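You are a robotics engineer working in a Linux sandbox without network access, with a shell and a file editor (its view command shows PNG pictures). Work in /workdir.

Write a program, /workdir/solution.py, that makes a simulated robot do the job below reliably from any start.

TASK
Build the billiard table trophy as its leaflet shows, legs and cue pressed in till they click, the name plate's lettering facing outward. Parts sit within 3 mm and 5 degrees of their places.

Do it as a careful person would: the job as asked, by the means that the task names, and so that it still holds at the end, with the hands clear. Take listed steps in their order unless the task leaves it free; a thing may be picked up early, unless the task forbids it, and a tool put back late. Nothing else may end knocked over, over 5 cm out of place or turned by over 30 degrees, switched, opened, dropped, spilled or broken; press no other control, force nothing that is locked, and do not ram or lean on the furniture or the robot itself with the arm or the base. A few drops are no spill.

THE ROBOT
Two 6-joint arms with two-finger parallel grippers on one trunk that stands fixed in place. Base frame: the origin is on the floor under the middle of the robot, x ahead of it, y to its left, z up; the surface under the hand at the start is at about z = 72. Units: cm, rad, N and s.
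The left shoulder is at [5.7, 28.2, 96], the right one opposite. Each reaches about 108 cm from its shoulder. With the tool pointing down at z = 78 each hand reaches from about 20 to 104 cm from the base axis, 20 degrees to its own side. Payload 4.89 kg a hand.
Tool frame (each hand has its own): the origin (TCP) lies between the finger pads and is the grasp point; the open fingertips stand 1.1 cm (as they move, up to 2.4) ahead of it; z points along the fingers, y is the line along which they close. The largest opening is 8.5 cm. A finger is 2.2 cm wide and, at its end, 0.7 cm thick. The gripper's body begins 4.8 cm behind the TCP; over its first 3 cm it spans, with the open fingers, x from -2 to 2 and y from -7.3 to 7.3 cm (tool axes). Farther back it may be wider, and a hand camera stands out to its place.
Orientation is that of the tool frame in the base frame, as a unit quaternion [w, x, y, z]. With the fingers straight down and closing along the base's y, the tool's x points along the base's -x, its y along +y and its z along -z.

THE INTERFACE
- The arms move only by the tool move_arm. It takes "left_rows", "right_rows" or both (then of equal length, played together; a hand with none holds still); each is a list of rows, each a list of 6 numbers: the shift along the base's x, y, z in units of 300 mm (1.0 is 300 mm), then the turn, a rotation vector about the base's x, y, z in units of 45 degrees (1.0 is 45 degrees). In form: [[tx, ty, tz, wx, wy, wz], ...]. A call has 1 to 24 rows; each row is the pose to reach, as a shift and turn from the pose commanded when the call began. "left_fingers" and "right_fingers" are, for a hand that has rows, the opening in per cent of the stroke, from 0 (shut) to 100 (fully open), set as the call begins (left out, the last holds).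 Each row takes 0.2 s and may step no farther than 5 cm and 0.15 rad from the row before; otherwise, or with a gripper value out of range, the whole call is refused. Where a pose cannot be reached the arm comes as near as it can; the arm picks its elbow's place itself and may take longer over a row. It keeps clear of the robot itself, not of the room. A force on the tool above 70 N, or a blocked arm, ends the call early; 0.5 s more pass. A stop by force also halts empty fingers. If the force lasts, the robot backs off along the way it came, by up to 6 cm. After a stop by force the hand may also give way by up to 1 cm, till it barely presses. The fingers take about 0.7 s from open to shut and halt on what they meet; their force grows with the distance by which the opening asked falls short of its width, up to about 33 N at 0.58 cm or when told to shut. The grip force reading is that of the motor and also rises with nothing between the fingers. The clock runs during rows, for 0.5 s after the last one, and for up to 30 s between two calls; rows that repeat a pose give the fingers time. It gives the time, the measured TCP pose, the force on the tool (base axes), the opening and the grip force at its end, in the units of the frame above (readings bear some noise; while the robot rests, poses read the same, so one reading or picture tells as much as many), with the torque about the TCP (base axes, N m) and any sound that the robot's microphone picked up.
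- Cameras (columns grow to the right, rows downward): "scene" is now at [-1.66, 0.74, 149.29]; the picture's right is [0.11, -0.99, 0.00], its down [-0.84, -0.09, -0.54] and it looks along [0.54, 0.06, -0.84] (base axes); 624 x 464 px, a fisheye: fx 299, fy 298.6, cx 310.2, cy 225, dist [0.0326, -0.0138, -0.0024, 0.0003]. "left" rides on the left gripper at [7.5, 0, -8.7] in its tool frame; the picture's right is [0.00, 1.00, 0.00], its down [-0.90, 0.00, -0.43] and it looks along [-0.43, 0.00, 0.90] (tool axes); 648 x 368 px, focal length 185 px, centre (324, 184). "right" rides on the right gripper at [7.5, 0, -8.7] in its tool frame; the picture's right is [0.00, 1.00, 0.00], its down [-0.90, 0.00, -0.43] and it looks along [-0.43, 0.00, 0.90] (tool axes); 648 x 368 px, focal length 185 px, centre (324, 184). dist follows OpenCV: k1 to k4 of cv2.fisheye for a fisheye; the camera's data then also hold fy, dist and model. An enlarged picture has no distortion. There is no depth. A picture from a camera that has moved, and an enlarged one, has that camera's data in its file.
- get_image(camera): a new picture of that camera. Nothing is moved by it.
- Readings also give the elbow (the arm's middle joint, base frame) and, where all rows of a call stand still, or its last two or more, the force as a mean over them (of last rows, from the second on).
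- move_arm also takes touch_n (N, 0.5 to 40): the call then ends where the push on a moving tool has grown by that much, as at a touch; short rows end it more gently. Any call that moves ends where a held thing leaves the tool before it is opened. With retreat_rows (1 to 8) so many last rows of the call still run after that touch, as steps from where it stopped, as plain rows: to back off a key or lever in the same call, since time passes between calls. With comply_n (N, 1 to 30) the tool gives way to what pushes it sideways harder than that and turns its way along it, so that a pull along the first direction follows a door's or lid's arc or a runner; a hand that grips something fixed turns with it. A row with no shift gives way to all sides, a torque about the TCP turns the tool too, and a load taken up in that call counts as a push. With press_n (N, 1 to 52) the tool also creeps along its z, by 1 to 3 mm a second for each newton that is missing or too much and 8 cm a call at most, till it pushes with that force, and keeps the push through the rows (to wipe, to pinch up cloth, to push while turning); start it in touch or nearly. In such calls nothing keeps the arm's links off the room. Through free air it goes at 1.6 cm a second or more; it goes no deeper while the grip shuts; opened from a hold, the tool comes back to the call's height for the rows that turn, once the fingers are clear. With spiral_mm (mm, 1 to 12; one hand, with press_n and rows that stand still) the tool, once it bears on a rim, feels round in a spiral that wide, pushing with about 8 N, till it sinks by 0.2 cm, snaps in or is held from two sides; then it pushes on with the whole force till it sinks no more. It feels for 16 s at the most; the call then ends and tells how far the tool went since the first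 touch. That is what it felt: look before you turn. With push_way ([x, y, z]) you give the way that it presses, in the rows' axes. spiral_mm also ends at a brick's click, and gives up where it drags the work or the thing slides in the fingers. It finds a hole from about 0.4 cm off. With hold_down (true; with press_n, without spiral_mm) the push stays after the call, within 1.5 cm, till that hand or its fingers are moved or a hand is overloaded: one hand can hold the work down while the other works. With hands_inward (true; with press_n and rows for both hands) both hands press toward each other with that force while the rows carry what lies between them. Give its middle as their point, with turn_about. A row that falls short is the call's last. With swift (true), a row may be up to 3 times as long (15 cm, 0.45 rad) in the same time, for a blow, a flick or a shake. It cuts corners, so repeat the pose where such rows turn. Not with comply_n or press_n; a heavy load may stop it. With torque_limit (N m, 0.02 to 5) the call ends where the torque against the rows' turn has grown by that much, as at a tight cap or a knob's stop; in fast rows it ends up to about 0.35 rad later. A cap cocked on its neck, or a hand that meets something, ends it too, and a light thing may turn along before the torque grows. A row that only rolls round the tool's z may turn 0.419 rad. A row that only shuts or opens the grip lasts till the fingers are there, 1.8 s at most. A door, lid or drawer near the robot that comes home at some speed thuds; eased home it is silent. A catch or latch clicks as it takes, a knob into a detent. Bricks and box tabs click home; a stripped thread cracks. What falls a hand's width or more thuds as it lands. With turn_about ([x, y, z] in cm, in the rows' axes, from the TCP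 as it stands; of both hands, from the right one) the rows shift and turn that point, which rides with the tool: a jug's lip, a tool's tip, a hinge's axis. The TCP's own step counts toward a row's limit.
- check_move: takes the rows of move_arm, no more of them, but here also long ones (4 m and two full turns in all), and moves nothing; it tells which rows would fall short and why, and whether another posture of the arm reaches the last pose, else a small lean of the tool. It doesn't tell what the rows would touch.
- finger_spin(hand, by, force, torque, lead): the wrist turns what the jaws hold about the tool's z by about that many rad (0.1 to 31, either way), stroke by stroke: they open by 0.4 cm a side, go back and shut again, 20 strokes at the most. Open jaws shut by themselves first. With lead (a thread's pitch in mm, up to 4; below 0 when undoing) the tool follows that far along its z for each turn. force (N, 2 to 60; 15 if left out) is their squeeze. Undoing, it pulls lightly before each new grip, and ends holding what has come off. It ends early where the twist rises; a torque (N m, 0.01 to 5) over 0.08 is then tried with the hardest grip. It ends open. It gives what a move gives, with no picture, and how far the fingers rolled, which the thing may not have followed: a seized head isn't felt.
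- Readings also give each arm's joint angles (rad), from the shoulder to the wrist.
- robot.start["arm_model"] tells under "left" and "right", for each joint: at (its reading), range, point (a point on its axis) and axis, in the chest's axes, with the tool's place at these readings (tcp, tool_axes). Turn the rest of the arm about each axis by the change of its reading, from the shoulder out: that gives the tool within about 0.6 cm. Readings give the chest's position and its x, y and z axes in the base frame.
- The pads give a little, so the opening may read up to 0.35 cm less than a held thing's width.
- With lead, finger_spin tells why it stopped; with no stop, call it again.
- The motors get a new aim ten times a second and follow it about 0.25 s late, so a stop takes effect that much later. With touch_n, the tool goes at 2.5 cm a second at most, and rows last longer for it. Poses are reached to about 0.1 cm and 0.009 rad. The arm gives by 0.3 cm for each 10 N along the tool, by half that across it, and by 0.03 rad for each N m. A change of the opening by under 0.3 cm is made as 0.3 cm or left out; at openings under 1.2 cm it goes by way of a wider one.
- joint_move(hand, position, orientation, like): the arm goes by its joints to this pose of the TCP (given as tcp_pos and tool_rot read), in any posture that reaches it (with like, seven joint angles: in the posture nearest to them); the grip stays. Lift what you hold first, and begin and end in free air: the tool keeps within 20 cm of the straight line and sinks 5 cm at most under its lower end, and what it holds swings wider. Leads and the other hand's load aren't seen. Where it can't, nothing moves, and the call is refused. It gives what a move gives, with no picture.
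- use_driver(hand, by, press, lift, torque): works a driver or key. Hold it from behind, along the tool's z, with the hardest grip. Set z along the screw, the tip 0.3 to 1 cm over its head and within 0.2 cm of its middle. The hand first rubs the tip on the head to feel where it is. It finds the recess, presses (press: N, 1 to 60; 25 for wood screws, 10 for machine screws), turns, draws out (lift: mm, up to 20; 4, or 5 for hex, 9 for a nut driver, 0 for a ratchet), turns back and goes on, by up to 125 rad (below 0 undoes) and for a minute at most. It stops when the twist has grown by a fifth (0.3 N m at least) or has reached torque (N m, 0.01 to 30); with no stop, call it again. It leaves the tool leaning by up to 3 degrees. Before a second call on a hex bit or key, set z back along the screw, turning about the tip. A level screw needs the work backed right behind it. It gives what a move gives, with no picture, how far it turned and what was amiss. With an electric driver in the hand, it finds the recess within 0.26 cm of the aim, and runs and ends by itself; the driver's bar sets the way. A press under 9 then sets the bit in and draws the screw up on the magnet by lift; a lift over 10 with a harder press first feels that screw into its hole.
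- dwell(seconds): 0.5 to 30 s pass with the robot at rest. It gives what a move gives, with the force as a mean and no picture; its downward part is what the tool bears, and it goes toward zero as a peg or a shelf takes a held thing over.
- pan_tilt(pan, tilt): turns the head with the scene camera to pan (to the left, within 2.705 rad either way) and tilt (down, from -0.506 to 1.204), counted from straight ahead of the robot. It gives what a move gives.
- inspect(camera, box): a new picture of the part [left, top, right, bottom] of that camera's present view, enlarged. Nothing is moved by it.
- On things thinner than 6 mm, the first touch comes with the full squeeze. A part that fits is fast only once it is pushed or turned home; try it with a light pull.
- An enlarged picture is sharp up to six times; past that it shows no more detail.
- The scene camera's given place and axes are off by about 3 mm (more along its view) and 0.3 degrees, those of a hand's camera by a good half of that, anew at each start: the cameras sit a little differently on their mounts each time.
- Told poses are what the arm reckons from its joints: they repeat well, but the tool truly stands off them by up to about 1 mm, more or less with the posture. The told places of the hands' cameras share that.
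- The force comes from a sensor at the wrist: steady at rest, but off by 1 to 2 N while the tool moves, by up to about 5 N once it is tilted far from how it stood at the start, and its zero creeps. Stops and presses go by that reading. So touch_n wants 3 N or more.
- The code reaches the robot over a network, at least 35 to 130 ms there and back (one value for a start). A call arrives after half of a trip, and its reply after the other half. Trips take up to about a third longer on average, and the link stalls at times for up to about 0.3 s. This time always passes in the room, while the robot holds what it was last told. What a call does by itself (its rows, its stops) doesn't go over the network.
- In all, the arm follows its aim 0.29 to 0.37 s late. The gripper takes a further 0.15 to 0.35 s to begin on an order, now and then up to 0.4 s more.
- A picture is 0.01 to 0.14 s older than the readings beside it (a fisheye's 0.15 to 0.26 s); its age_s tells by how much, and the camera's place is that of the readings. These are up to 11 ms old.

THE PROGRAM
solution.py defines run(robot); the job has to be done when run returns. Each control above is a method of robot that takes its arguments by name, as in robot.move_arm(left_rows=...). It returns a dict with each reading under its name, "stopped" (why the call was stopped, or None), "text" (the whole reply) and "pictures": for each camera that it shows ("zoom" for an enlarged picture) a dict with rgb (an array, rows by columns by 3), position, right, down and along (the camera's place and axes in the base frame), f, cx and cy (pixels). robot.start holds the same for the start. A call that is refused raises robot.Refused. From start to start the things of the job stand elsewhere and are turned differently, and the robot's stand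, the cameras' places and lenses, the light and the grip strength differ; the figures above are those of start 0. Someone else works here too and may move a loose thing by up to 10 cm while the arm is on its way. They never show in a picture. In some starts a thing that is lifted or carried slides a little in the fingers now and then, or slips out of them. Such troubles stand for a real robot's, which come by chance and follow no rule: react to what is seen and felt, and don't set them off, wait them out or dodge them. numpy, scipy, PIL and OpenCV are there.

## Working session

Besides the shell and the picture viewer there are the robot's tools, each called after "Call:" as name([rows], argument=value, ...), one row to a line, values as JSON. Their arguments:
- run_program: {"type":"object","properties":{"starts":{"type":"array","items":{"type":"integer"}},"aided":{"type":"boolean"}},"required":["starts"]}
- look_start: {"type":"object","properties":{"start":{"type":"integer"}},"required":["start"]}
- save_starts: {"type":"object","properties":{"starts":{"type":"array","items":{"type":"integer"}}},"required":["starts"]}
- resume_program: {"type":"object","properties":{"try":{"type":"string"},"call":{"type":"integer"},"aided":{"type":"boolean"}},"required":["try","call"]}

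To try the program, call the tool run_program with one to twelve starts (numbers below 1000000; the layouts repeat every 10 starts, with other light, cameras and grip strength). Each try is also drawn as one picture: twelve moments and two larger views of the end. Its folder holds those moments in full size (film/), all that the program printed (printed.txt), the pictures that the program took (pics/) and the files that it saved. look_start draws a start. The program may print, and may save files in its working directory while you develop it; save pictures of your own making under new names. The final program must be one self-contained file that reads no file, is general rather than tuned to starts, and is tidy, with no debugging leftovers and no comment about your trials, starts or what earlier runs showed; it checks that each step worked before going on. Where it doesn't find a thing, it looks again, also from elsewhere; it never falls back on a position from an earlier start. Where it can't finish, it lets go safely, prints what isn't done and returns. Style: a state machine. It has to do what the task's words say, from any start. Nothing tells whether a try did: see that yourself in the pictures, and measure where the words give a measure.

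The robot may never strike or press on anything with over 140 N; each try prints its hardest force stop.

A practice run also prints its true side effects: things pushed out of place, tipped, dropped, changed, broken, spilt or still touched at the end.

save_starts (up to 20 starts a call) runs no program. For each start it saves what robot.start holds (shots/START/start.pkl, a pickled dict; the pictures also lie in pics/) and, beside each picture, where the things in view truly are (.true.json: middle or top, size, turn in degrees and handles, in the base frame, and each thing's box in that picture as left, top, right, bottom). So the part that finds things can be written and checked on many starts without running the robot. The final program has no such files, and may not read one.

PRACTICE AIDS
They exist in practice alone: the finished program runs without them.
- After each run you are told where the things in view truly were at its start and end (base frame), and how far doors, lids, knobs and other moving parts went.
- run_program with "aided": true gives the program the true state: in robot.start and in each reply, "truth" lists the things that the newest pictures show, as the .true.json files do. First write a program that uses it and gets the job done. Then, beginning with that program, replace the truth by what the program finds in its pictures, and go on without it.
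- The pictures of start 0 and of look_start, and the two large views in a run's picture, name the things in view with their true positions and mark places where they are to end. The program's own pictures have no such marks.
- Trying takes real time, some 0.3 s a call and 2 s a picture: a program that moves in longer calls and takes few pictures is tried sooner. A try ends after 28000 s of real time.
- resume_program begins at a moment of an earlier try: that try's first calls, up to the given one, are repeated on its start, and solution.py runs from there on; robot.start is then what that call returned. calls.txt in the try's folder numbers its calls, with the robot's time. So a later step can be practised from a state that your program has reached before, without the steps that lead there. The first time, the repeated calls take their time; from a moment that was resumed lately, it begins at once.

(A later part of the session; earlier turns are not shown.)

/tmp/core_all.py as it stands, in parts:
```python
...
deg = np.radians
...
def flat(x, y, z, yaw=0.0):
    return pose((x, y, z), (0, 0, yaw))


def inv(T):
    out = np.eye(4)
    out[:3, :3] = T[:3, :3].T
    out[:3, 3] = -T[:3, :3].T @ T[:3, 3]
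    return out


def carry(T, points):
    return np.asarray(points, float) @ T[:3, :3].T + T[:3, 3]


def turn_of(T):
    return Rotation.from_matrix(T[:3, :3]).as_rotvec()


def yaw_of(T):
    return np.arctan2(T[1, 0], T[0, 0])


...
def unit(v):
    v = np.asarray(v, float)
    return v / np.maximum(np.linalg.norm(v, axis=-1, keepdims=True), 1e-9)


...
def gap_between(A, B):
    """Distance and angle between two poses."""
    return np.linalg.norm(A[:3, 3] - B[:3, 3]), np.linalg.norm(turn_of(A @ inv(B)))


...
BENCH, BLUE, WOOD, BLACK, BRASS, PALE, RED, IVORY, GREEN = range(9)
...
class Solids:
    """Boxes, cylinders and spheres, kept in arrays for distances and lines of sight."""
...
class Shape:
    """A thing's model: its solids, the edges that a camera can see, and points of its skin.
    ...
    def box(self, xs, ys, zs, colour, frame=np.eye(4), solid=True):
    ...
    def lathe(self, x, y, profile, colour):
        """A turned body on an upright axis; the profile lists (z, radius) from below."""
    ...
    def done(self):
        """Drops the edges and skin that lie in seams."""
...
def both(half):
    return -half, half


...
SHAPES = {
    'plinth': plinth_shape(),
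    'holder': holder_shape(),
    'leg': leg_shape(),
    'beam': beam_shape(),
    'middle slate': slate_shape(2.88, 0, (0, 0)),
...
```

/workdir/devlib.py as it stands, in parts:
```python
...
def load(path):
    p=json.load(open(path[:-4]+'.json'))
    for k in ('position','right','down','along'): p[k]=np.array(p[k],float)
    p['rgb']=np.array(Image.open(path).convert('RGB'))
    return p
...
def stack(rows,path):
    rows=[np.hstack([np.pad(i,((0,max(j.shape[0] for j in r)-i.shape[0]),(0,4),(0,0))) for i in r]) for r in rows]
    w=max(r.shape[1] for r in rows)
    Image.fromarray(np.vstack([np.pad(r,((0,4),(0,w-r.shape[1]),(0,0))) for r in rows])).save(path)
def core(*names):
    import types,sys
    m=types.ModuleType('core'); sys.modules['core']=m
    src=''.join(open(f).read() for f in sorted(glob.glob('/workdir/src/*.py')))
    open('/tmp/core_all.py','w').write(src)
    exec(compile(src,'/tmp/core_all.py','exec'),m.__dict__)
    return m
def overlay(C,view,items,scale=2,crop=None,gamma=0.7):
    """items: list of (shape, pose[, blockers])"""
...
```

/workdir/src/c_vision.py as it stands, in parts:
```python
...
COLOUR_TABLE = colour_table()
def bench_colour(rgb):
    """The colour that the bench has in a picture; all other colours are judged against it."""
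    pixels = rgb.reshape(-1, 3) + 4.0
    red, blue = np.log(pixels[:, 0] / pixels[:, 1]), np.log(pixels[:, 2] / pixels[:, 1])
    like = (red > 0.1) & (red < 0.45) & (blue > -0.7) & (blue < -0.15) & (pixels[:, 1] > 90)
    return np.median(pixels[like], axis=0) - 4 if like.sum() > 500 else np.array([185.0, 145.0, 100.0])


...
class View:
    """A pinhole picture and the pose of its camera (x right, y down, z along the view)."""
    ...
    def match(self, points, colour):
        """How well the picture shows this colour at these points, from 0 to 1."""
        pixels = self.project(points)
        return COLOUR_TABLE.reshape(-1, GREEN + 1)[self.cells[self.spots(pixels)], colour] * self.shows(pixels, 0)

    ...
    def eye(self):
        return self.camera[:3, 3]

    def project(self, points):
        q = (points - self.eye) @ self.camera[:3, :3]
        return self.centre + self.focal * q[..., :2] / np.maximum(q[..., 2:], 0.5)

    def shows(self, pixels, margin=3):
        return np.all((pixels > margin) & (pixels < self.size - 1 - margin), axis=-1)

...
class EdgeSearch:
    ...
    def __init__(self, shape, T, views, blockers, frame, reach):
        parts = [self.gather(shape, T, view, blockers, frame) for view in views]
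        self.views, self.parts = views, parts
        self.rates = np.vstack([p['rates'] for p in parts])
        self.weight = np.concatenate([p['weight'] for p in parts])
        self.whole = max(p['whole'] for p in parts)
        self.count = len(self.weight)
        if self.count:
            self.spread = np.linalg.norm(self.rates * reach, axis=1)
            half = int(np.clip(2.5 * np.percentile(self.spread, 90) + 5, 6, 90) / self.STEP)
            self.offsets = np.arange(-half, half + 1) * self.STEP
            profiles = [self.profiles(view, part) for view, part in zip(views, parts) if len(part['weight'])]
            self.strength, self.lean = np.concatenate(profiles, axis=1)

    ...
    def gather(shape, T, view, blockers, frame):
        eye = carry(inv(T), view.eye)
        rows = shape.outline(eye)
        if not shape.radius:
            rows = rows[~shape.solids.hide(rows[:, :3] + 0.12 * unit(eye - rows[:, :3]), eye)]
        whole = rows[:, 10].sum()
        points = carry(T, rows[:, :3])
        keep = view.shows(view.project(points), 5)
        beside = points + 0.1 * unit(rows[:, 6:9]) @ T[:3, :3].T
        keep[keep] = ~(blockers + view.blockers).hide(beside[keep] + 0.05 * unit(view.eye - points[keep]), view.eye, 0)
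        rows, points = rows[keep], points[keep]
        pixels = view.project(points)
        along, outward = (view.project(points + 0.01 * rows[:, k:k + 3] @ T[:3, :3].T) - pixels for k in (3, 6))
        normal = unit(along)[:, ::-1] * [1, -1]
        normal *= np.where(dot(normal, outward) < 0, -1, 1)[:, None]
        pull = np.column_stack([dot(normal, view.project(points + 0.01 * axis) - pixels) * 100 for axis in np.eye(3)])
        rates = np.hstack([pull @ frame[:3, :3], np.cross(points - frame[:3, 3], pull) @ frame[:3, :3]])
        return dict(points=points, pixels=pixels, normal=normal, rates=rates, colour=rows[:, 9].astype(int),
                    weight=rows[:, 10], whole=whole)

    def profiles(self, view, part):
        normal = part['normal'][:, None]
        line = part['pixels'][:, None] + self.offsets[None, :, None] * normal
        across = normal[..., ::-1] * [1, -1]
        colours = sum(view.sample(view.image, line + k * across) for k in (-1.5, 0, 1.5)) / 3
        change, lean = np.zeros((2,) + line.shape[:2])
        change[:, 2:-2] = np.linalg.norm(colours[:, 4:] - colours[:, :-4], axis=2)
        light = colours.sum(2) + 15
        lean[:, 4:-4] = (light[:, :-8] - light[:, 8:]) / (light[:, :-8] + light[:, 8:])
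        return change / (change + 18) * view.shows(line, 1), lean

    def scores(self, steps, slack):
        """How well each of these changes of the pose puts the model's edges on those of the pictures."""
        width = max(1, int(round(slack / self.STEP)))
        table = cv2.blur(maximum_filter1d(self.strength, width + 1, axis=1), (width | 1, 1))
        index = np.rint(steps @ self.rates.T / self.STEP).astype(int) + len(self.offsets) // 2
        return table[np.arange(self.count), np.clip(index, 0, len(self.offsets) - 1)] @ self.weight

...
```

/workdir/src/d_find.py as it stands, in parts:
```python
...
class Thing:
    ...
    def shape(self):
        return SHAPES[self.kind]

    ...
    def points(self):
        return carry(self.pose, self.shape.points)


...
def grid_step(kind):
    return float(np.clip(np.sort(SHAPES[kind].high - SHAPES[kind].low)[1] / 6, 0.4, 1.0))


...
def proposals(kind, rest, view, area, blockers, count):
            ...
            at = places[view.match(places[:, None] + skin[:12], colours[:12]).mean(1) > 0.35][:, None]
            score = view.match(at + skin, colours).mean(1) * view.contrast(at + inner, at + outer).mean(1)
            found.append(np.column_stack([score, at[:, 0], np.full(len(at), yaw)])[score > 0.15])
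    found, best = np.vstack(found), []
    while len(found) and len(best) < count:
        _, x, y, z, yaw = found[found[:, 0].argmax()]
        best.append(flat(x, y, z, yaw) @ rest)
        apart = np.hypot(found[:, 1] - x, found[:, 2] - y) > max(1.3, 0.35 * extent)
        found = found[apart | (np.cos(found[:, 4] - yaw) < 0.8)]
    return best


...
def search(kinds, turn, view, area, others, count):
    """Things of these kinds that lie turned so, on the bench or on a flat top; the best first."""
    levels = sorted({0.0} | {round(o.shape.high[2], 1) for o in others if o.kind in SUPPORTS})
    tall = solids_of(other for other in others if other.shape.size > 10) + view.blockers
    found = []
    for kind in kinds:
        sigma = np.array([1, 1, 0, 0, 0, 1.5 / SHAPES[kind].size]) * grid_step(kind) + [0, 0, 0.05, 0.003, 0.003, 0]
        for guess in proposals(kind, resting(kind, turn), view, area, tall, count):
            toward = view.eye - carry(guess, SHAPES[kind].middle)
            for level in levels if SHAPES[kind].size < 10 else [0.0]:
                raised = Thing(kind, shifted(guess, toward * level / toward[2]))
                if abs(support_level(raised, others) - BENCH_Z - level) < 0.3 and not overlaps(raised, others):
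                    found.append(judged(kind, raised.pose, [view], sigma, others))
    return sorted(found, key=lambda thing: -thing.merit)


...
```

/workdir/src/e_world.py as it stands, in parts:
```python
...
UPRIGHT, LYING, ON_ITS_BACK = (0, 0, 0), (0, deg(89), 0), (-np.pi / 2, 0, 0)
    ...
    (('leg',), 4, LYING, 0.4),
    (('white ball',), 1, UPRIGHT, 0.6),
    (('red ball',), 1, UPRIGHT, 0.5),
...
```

View /tmp/m.png

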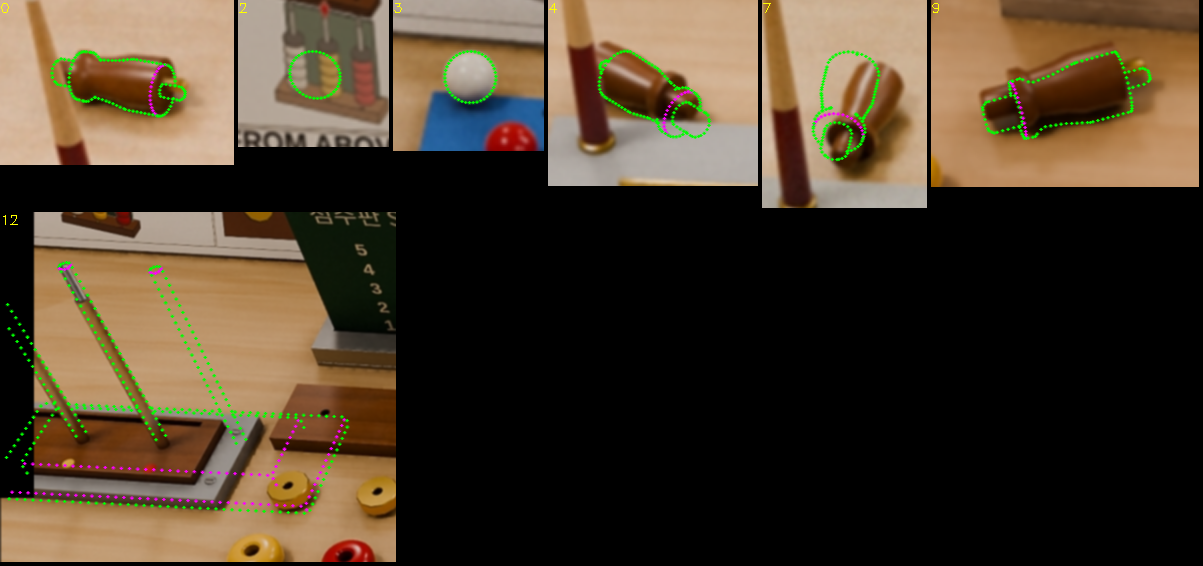

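```bash
cd /workdir && python3 - <<'E'
s=open('src/c_vision.py').read()
s=s.replace("self.strength, self.lean = np.concatenate(profiles, axis=1)","self.strength, self.lean, self.suited = np.concatenate(profiles, axis=1)")
s=s.replace("""        return change / (change + 18) * view.shows(line, 1), lean
""","""        own = view.match_at(line, part['colour'][:, None])
        suited = (0.3 + 0.7 * np.roll(own, 6, axis=1)) * (1 - 0.35 * np.roll(own, -6, axis=1))
        return change / (change + 18) * view.shows(line, 1), lean, np.where(part['plain'][:, None], 1, suited)
""")
s=s.replace("maximum_filter1d(self.strength, width + 1, axis=1)","maximum_filter1d(self.strength * self.suited, width + 1, axis=1)")
s=s.replace("weight=rows[:, 10], whole=whole)","weight=rows[:, 10], plain=rows[:, 10] < 1, whole=whole)")
s=s.replace('''        pixels = self.project(points)
        return COLOUR_TABLE''','''        return self.match_at(self.project(points), colour)

    def match_at(self, pixels, colour):
        return COLOUR_TABLE''')
open('src/c_vision.py','w').write(s)
s=open('src/e_world.py').read()
s=s.replace("(('white ball',), 1, UPRIGHT, 0.6)","(('white ball',), 1, UPRIGHT, 0.45)")
open('src/e_world.py','w').write(s)
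s=open('src/d_find.py').read()
s=s.replace("sigma = np.array([1, 1, 0, 0, 0, 1.5 / SHAPES[kind].size]) * grid_step(kind) + [0, 0, 0.05, 0.003, 0.003, 0]","sigma = np.array([1.3, 1.3, 0, 0, 0, 1.5 / SHAPES[kind].size]) * grid_step(kind) + [0, 0, 0.05, 0.003, 0.003, 0]")
s=s.replace("np.cos(found[:, 4] - yaw) < 0.8)","np.cos(found[:, 4] - yaw) < 0.93)")
open('src/d_find.py','w').write(s)
E
cat > src/f_arm.py <<'E'
# ---------------------------------------------------------------------------- the hands and arms

DOWN = pose(turn=(0, np.pi, 0))
STROKE = 8.53
UPPER_ARM, FOREARM, ARM_OFFSET, WRIST_SIDE, WRIST_LINK, TOOL_LENGTH = 42.5, 39.2, 13.4, 12.7, 10.0, 24.2
CAMERA = np.array([[0, -0.903, -0.43, 7.5], [1, 0, 0, 0], [0, -0.43, 0.903, -8.7], [0, 0, 0, 1]])
CAMERA_FOCAL, CAMERA_SIZE = 185.0, np.array([648, 368])


def tip_ahead(width):
    """How far the fingertips stand ahead of the TCP at this opening."""
    return np.sqrt(5.75 ** 2 - (3.7 - (STROKE - width) / 2) ** 2) - 3.3


@lru_cache(maxsize=None)
def hand_shapes(width):
    """Models of the fingers, of the links and body, and of the camera, in the tool's frame."""
    tip, gap = tip_ahead(width), width / 2
    fingers, body, camera = Shape(0.28), Shape(0.7), Shape(0.7)
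    for frame in (np.eye(4), flat(0, 0, 0, np.pi)):
        fingers.box(both(1.1), (gap, gap + 0.7), (tip - 3.8, tip), BLACK, frame)
        fingers.box(both(0.75), (gap + 0.7, gap + 1.35), (tip - 3.0, tip - 0.7), BLACK, frame)
        body.box(both(1.0), (gap + 0.6, gap + 2.0), (tip - 3.9, tip - 3.0), BLACK, frame)
        body.box(both(1.4), (gap + 0.6, gap + 3.2), (tip - 5.6, tip - 3.9), BLACK, frame)
        body.box(both(1.4), (3.0, max(6.3, gap + 3.1)), (-9.0, tip - 5.4), BLACK, frame)
        knuckle = frame @ pose((0, 1.27, -7.7), (-np.arcsin((gap - 0.57) / 5.75), 0, 0))
        body.box(both(1.95), both(0.55), (2.0, 6.3), BLACK, knuckle)
    body.box(both(2.0), both(3.8), (-7.8, -4.8), BLACK).box(both(3.3), both(4.0), (-10.2, -7.8), BLACK)
    body.lathe(0, 0, [(-19, 3.9), (-10.2, 3.9)], BLACK).box((-5.4, -3.5), both(1.8), (-12, -8.2), BLACK)
    camera.box((6.6, 9.8), both(1.4), (-11.4, -8.2), BLACK).box((3.5, 7), both(1.4), (-12.5, -10.5), BLACK)
    return fingers.done(), body.done(), camera.done()


@lru_cache(maxsize=None)
def hand_points(width):
    """Points all over the hand, each with the room that it wants round it."""
    return np.vstack([Shape.rows(shape.points, [room]) for shape, room in zip(hand_shapes(width), (0, 0.25, 0.4))])


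def oriented(place, yaw, tilt=(0, 0, 0)):
    """The tool pointing down, turned by yaw and then tilted by a level rotation vector."""
    return pose(place, tilt) @ flat(0, 0, 0, yaw) @ DOWN


def yaw_and_tilt(T):
    axis = np.cross(-Z, T[:3, 2])
    tilt = unit(axis) * np.arctan2(np.linalg.norm(axis), -T[2, 2])
    return yaw_of(pose(turn=-tilt) @ T @ inv(DOWN)), tilt


def wrapped(angle):
    return (angle + np.pi) % (2 * np.pi) - np.pi


@dataclass
class Posture:
    stretch: float          # from the shoulder to the wrist
    spin: float             # of the last joint
    yaw: float              # of the tool, counted on the way that the last joint can turn
    links: np.ndarray       # balls that cover the wrist and forearm

    @property
    def reached(self):
        return 25 < self.stretch < UPPER_ARM + FOREARM - 0.6 and abs(self.spin) < 2.97


class Rig:
    """The robot, its newest readings and the colour of the bench in each camera."""

    def __init__(self, robot):
        self.robot, self.reading = robot, robot.start
        self.bench = {name: bench_colour(picture['rgb']) for name, picture in robot.start['pictures'].items()}
        self.arms = [Arm(self, 'left', 1), Arm(self, 'right', -1)]

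    def order(self, control, **arguments):
        self.reading = getattr(self.robot, control)(**arguments)
        return self.reading

    def enlarged(self, camera, box):
        return self.robot.inspect(camera=camera, box=[int(edge) for edge in box])['pictures']['zoom']


class Arm:
    def __init__(self, rig, name, side):
        self.rig, self.name, self.side = rig, name, side
        self.shoulder = np.add(rig.reading['chest position'], rig.robot.start['arm_model'][name]['point'][0])
        self.parked = oriented((40, 62 * side, 112), 0)
        self.camera_error = np.eye(4)
        self.calibrated = False

    def reading(self, name):
        return self.rig.reading[f'{self.name}_{name}']

    @property
    def pose(self):
        return pose(self.reading('tcp_pos'), Rotation.from_quat(self.reading('tool_rot'), scalar_first=True).as_rotvec())

    @property
    def width(self):
        return float(np.clip(self.reading('gripper_width'), 0, STROKE))

    def posture(self, T):
        along = T[:3, 2]
        centre = T[:3, 3] - TOOL_LENGTH * along
        x, y, _ = centre - self.shoulder
        heading = np.arctan2(y, x) + self.side * np.arcsin(ARM_OFFSET / max(np.hypot(x, y), ARM_OFFSET))
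        across = np.array([-np.sin(heading), np.cos(heading), 0])
        link = unit(np.cross(along, across))
        bend = centre - WRIST_LINK * link
        wrist = bend + WRIST_SIDE * self.side * across
        stretch, out = np.linalg.norm(wrist - self.shoulder), unit(wrist - self.shoulder)
        part = (stretch ** 2 + UPPER_ARM ** 2 - FOREARM ** 2) / (2 * stretch)
        elbow = self.shoulder + part * out + np.sqrt(max(UPPER_ARM ** 2 - part ** 2, 0)) * np.cross(out, across)
        spin = np.arctan2(np.cross(link, T[:3, 0]) @ along, -link @ T[:3, 0])
        balls = np.vstack([centre + 5 * along, centre, (centre + bend) / 2, bend, (bend + wrist) / 2, np.linspace(wrist, elbow, 7)])
        return Posture(stretch, spin, heading + spin + wrapped(yaw_and_tilt(T)[0] - heading - spin), Shape.rows(balls, [6.5]))

    def between(self, A, B, step, turn_step=0.13):
        """Poses on the straight way from A (left out) to B."""
        yaws = np.array([self.posture(T).yaw for T in (A, B)])
        tilts = np.array([yaw_and_tilt(T)[1] for T in (A, B)])
        turn = abs(yaws[1] - yaws[0]) + np.linalg.norm(tilts[1] - tilts[0])
        count = max(1, int(np.ceil(max(np.linalg.norm(B[:3, 3] - A[:3, 3]) / step, turn / turn_step))))
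        shares = np.column_stack([np.linspace(1, 0, count + 1), np.linspace(0, 1, count + 1)])[1:]
        return [oriented(share @ [A[:3, 3], B[:3, 3]], share @ yaws, share @ tilts) for share in shares]

    def play(self, poses, width=None, **options):
        """Goes through the poses, one to a row; gives the reason for a stop, if there was one."""
        while poses:
            start, rows = self.pose, []
            while poses and len(rows) < 24 and (not rows or gap_between(poses[0], start)[1] < 2.6):
                T, *poses = poses
                rows.append([*((T[:3, 3] - start[:3, 3]) / 30), *(turn_of(T @ inv(start)) / deg(45))])
            if width is not None:
                options[f'{self.name}_fingers'] = float(np.clip(100 * width / STROKE, 0, 100))
            reply = self.rig.order('move_arm', **{f'{self.name}_rows': np.array(rows).tolist()}, **options)
            if reply['stopped']:
                return reply['stopped']
            width = options.pop(f'{self.name}_fingers', None) and None
        return None

    def move(self, *corners, width=None, step=3.5):
        poses = []
        for A, B in zip((self.pose,) + corners, corners):
            poses += self.between(A, B, step) + [B]
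        return self.play(poses, width)

    def feel(self, target, force=4.0, step=0.4):
        """Goes straight toward the target, but only till something is touched."""
        return self.play(self.between(self.pose, target, step, 0.03), touch_n=force)

    def grip(self, width):
        self.play([self.pose], width)

    def look(self, points, margin=1.0):
        """A picture from the hand's camera, enlarged so that it just holds these points."""
        seen = carry(inv(self.pose @ CAMERA), points)
        depth = np.maximum(seen[:, 2:], 3)
        pixels = CAMERA_SIZE / 2 + CAMERA_FOCAL * seen[:, :2] / depth
        spans = np.clip([pixels - CAMERA_FOCAL * margin / depth, pixels + CAMERA_FOCAL * margin / depth], 0, CAMERA_SIZE)
        low, high = spans.min((0, 1)), spans.max((0, 1))
        size = CAMERA_SIZE * max(1 / 6, *((high - low) / CAMERA_SIZE))
        corner = np.clip((low + high - size) / 2, 0, CAMERA_SIZE - size)
        picture = self.rig.enlarged(self.name, np.rint([*corner, *(corner + size)]))
        fingers, body, _ = hand_shapes(round(self.width, 1))
        hand = fingers.solids + body.solids
        hand = Solids(self.pose @ hand.poses, hand.halves + 0.08, hand.kinds)
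        return View(picture, self.rig.bench[self.name], self.camera_error, hand)


E
cat > t12.py <<'E'
from devlib import *
import pickle
C=core()
st=pickle.load(open('shots/0/start.pkl','rb'))
class R: start=st
rig=C.Rig(R)
for a in rig.arms:
    p=a.posture(a.pose); print(p.stretch,p.spin,p.yaw,p.links[-1],a.reading('elbow'),a.reading('joint angles')[-1])
    pic=st['pictures'][a.name]; print(np.round(C.inv(a.pose)@C.View(pic,rig.bench[a.name]).told,3)[:3].tolist(),pic['f'])
print(rig.bench, len(C.hand_points(2.0)))
for s in range(10):
    st=pickle.load(open(f'shots/{s}/start.pkl','rb')); print([(p['f'],p['rgb'].shape[:2],C.bench_colour(p['rgb']).astype(int).tolist()) for n,p in st['pictures'].items()], np.round(st['chest position'],1), st['arm_model']['left']['point'][0])
ims=[]
for f,w in (('runs/008_start2/pics/043_left.png',8.5),)+tuple((f,0.0) for f in sorted(glob.glob('runs/007_start9/pics/0*_right.png'))[1:2]):
    v=C.View(load(f),np.array([180,140,100.])); T=v.told@C.inv(C.CAMERA)
    ims.append(overlay(C,v,[(sh,T) for sh in C.hand_shapes(w)[:2]],2,None,.5)[330:,200:1100])
stack([[i] for i in ims],'/tmp/m.png')
E
python3 t12.py
```

```text
59.603797357769274 0.01875433941266269 0.0 [ 18.19172365  41.40469751 136.70796178   6.5       ] [18.21, 41.12, 136.69] 0.017
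[[-0.002, -0.902, -0.431, 7.6], [1.0, -0.002, -0.0, 0.03], [-0.001, -0.431, 0.902, -8.72]] 185.2
47.93754426558986 -0.14312280778813669 1.6653345369377348e-16 [  7.05550862 -41.44278937 138.48063381   6.5       ] [7.02, -41.09, 138.5] 0.143
[[-0.001, -0.903, -0.429, 7.473], [1.0, -0.002, 0.001, -0.07], [-0.001, -0.429, 0.903, -8.735]] 185.2
{'scene': array([208., 169., 132.]), 'right': array([211., 165., 127.]), 'left': array([200., 162., 128.])} 1090
[(299.0, (464, 624), [208, 169, 132]), (185.2, (368, 648), [211, 165, 127]), (185.2, (368, 648), [200, 162, 128])] [-0.  0. 96.] [6.0, 42.0, 0.0]
[(299.0, (464, 624), [195, 151, 108]), (185.2, (368, 648), [203, 153, 105]), (185.2, (368, 648), [196, 152, 111])] [ 0. -0. 96.] [6.0, 42.0, 0.0]
[(299.0, (464, 624), [176, 138, 96]), (185.2, (368, 648), [191, 146, 100]), (185.2, (368, 648), [181, 146, 104])] [-0. -0. 96.] [6.0, 42.0, 0.0]
[(299.0, (464, 624), [181, 144, 105]), (185.2, (368, 648), [184, 149, 108]), (185.2, (368, 648), [221, 172, 123])] [ 0.  0. 96.] [6.0, 42.0, 0.0]
[(299.0, (464, 624), [207, 169, 132]), (185.2, (368, 648), [198, 156, 114]), (185.2, (368, 648), [204, 167, 132])] [-0.  0. 96.] [6.0, 42.0, 0.0]
[(299.0, (464, 624), [197, 156, 118]), (185.2, (368, 648), [173, 133, 93]), (185.2, (368, 648), [194, 157, 121])] [ 0.  0. 96.] [6.0, 42.0, 0.0]
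[(299.0, (464, 624), [202, 159, 120]), (185.2, (368, 648), [216, 171, 121]), (185.2, (368, 648), [222, 181, 137])] [-0.  0. 96.] [6.0, 42.0, 0.0]
[(299.0, (464, 624), [193, 158, 120]), (185.2, (368, 648), [213, 173, 127]), (185.2, (368, 648), [172, 138, 105])] [ 0. -0. 96.] [6.0, 42.0, 0.0]
[(299.0, (464, 624), [190, 144, 102]), (185.2, (368, 648), [201, 152, 106]), (185.2, (368, 648), [199, 156, 111])] [-0. -0. 96.] [6.0, 42.0, 0.0]
[(299.0, (464, 624), [192, 146, 105]), (185.2, (368, 648), [192, 152, 106]), (185.2, (368, 648), [213, 160, 113])] [ 0.  0. 96.] [6.0, 42.0, 0.0]
```

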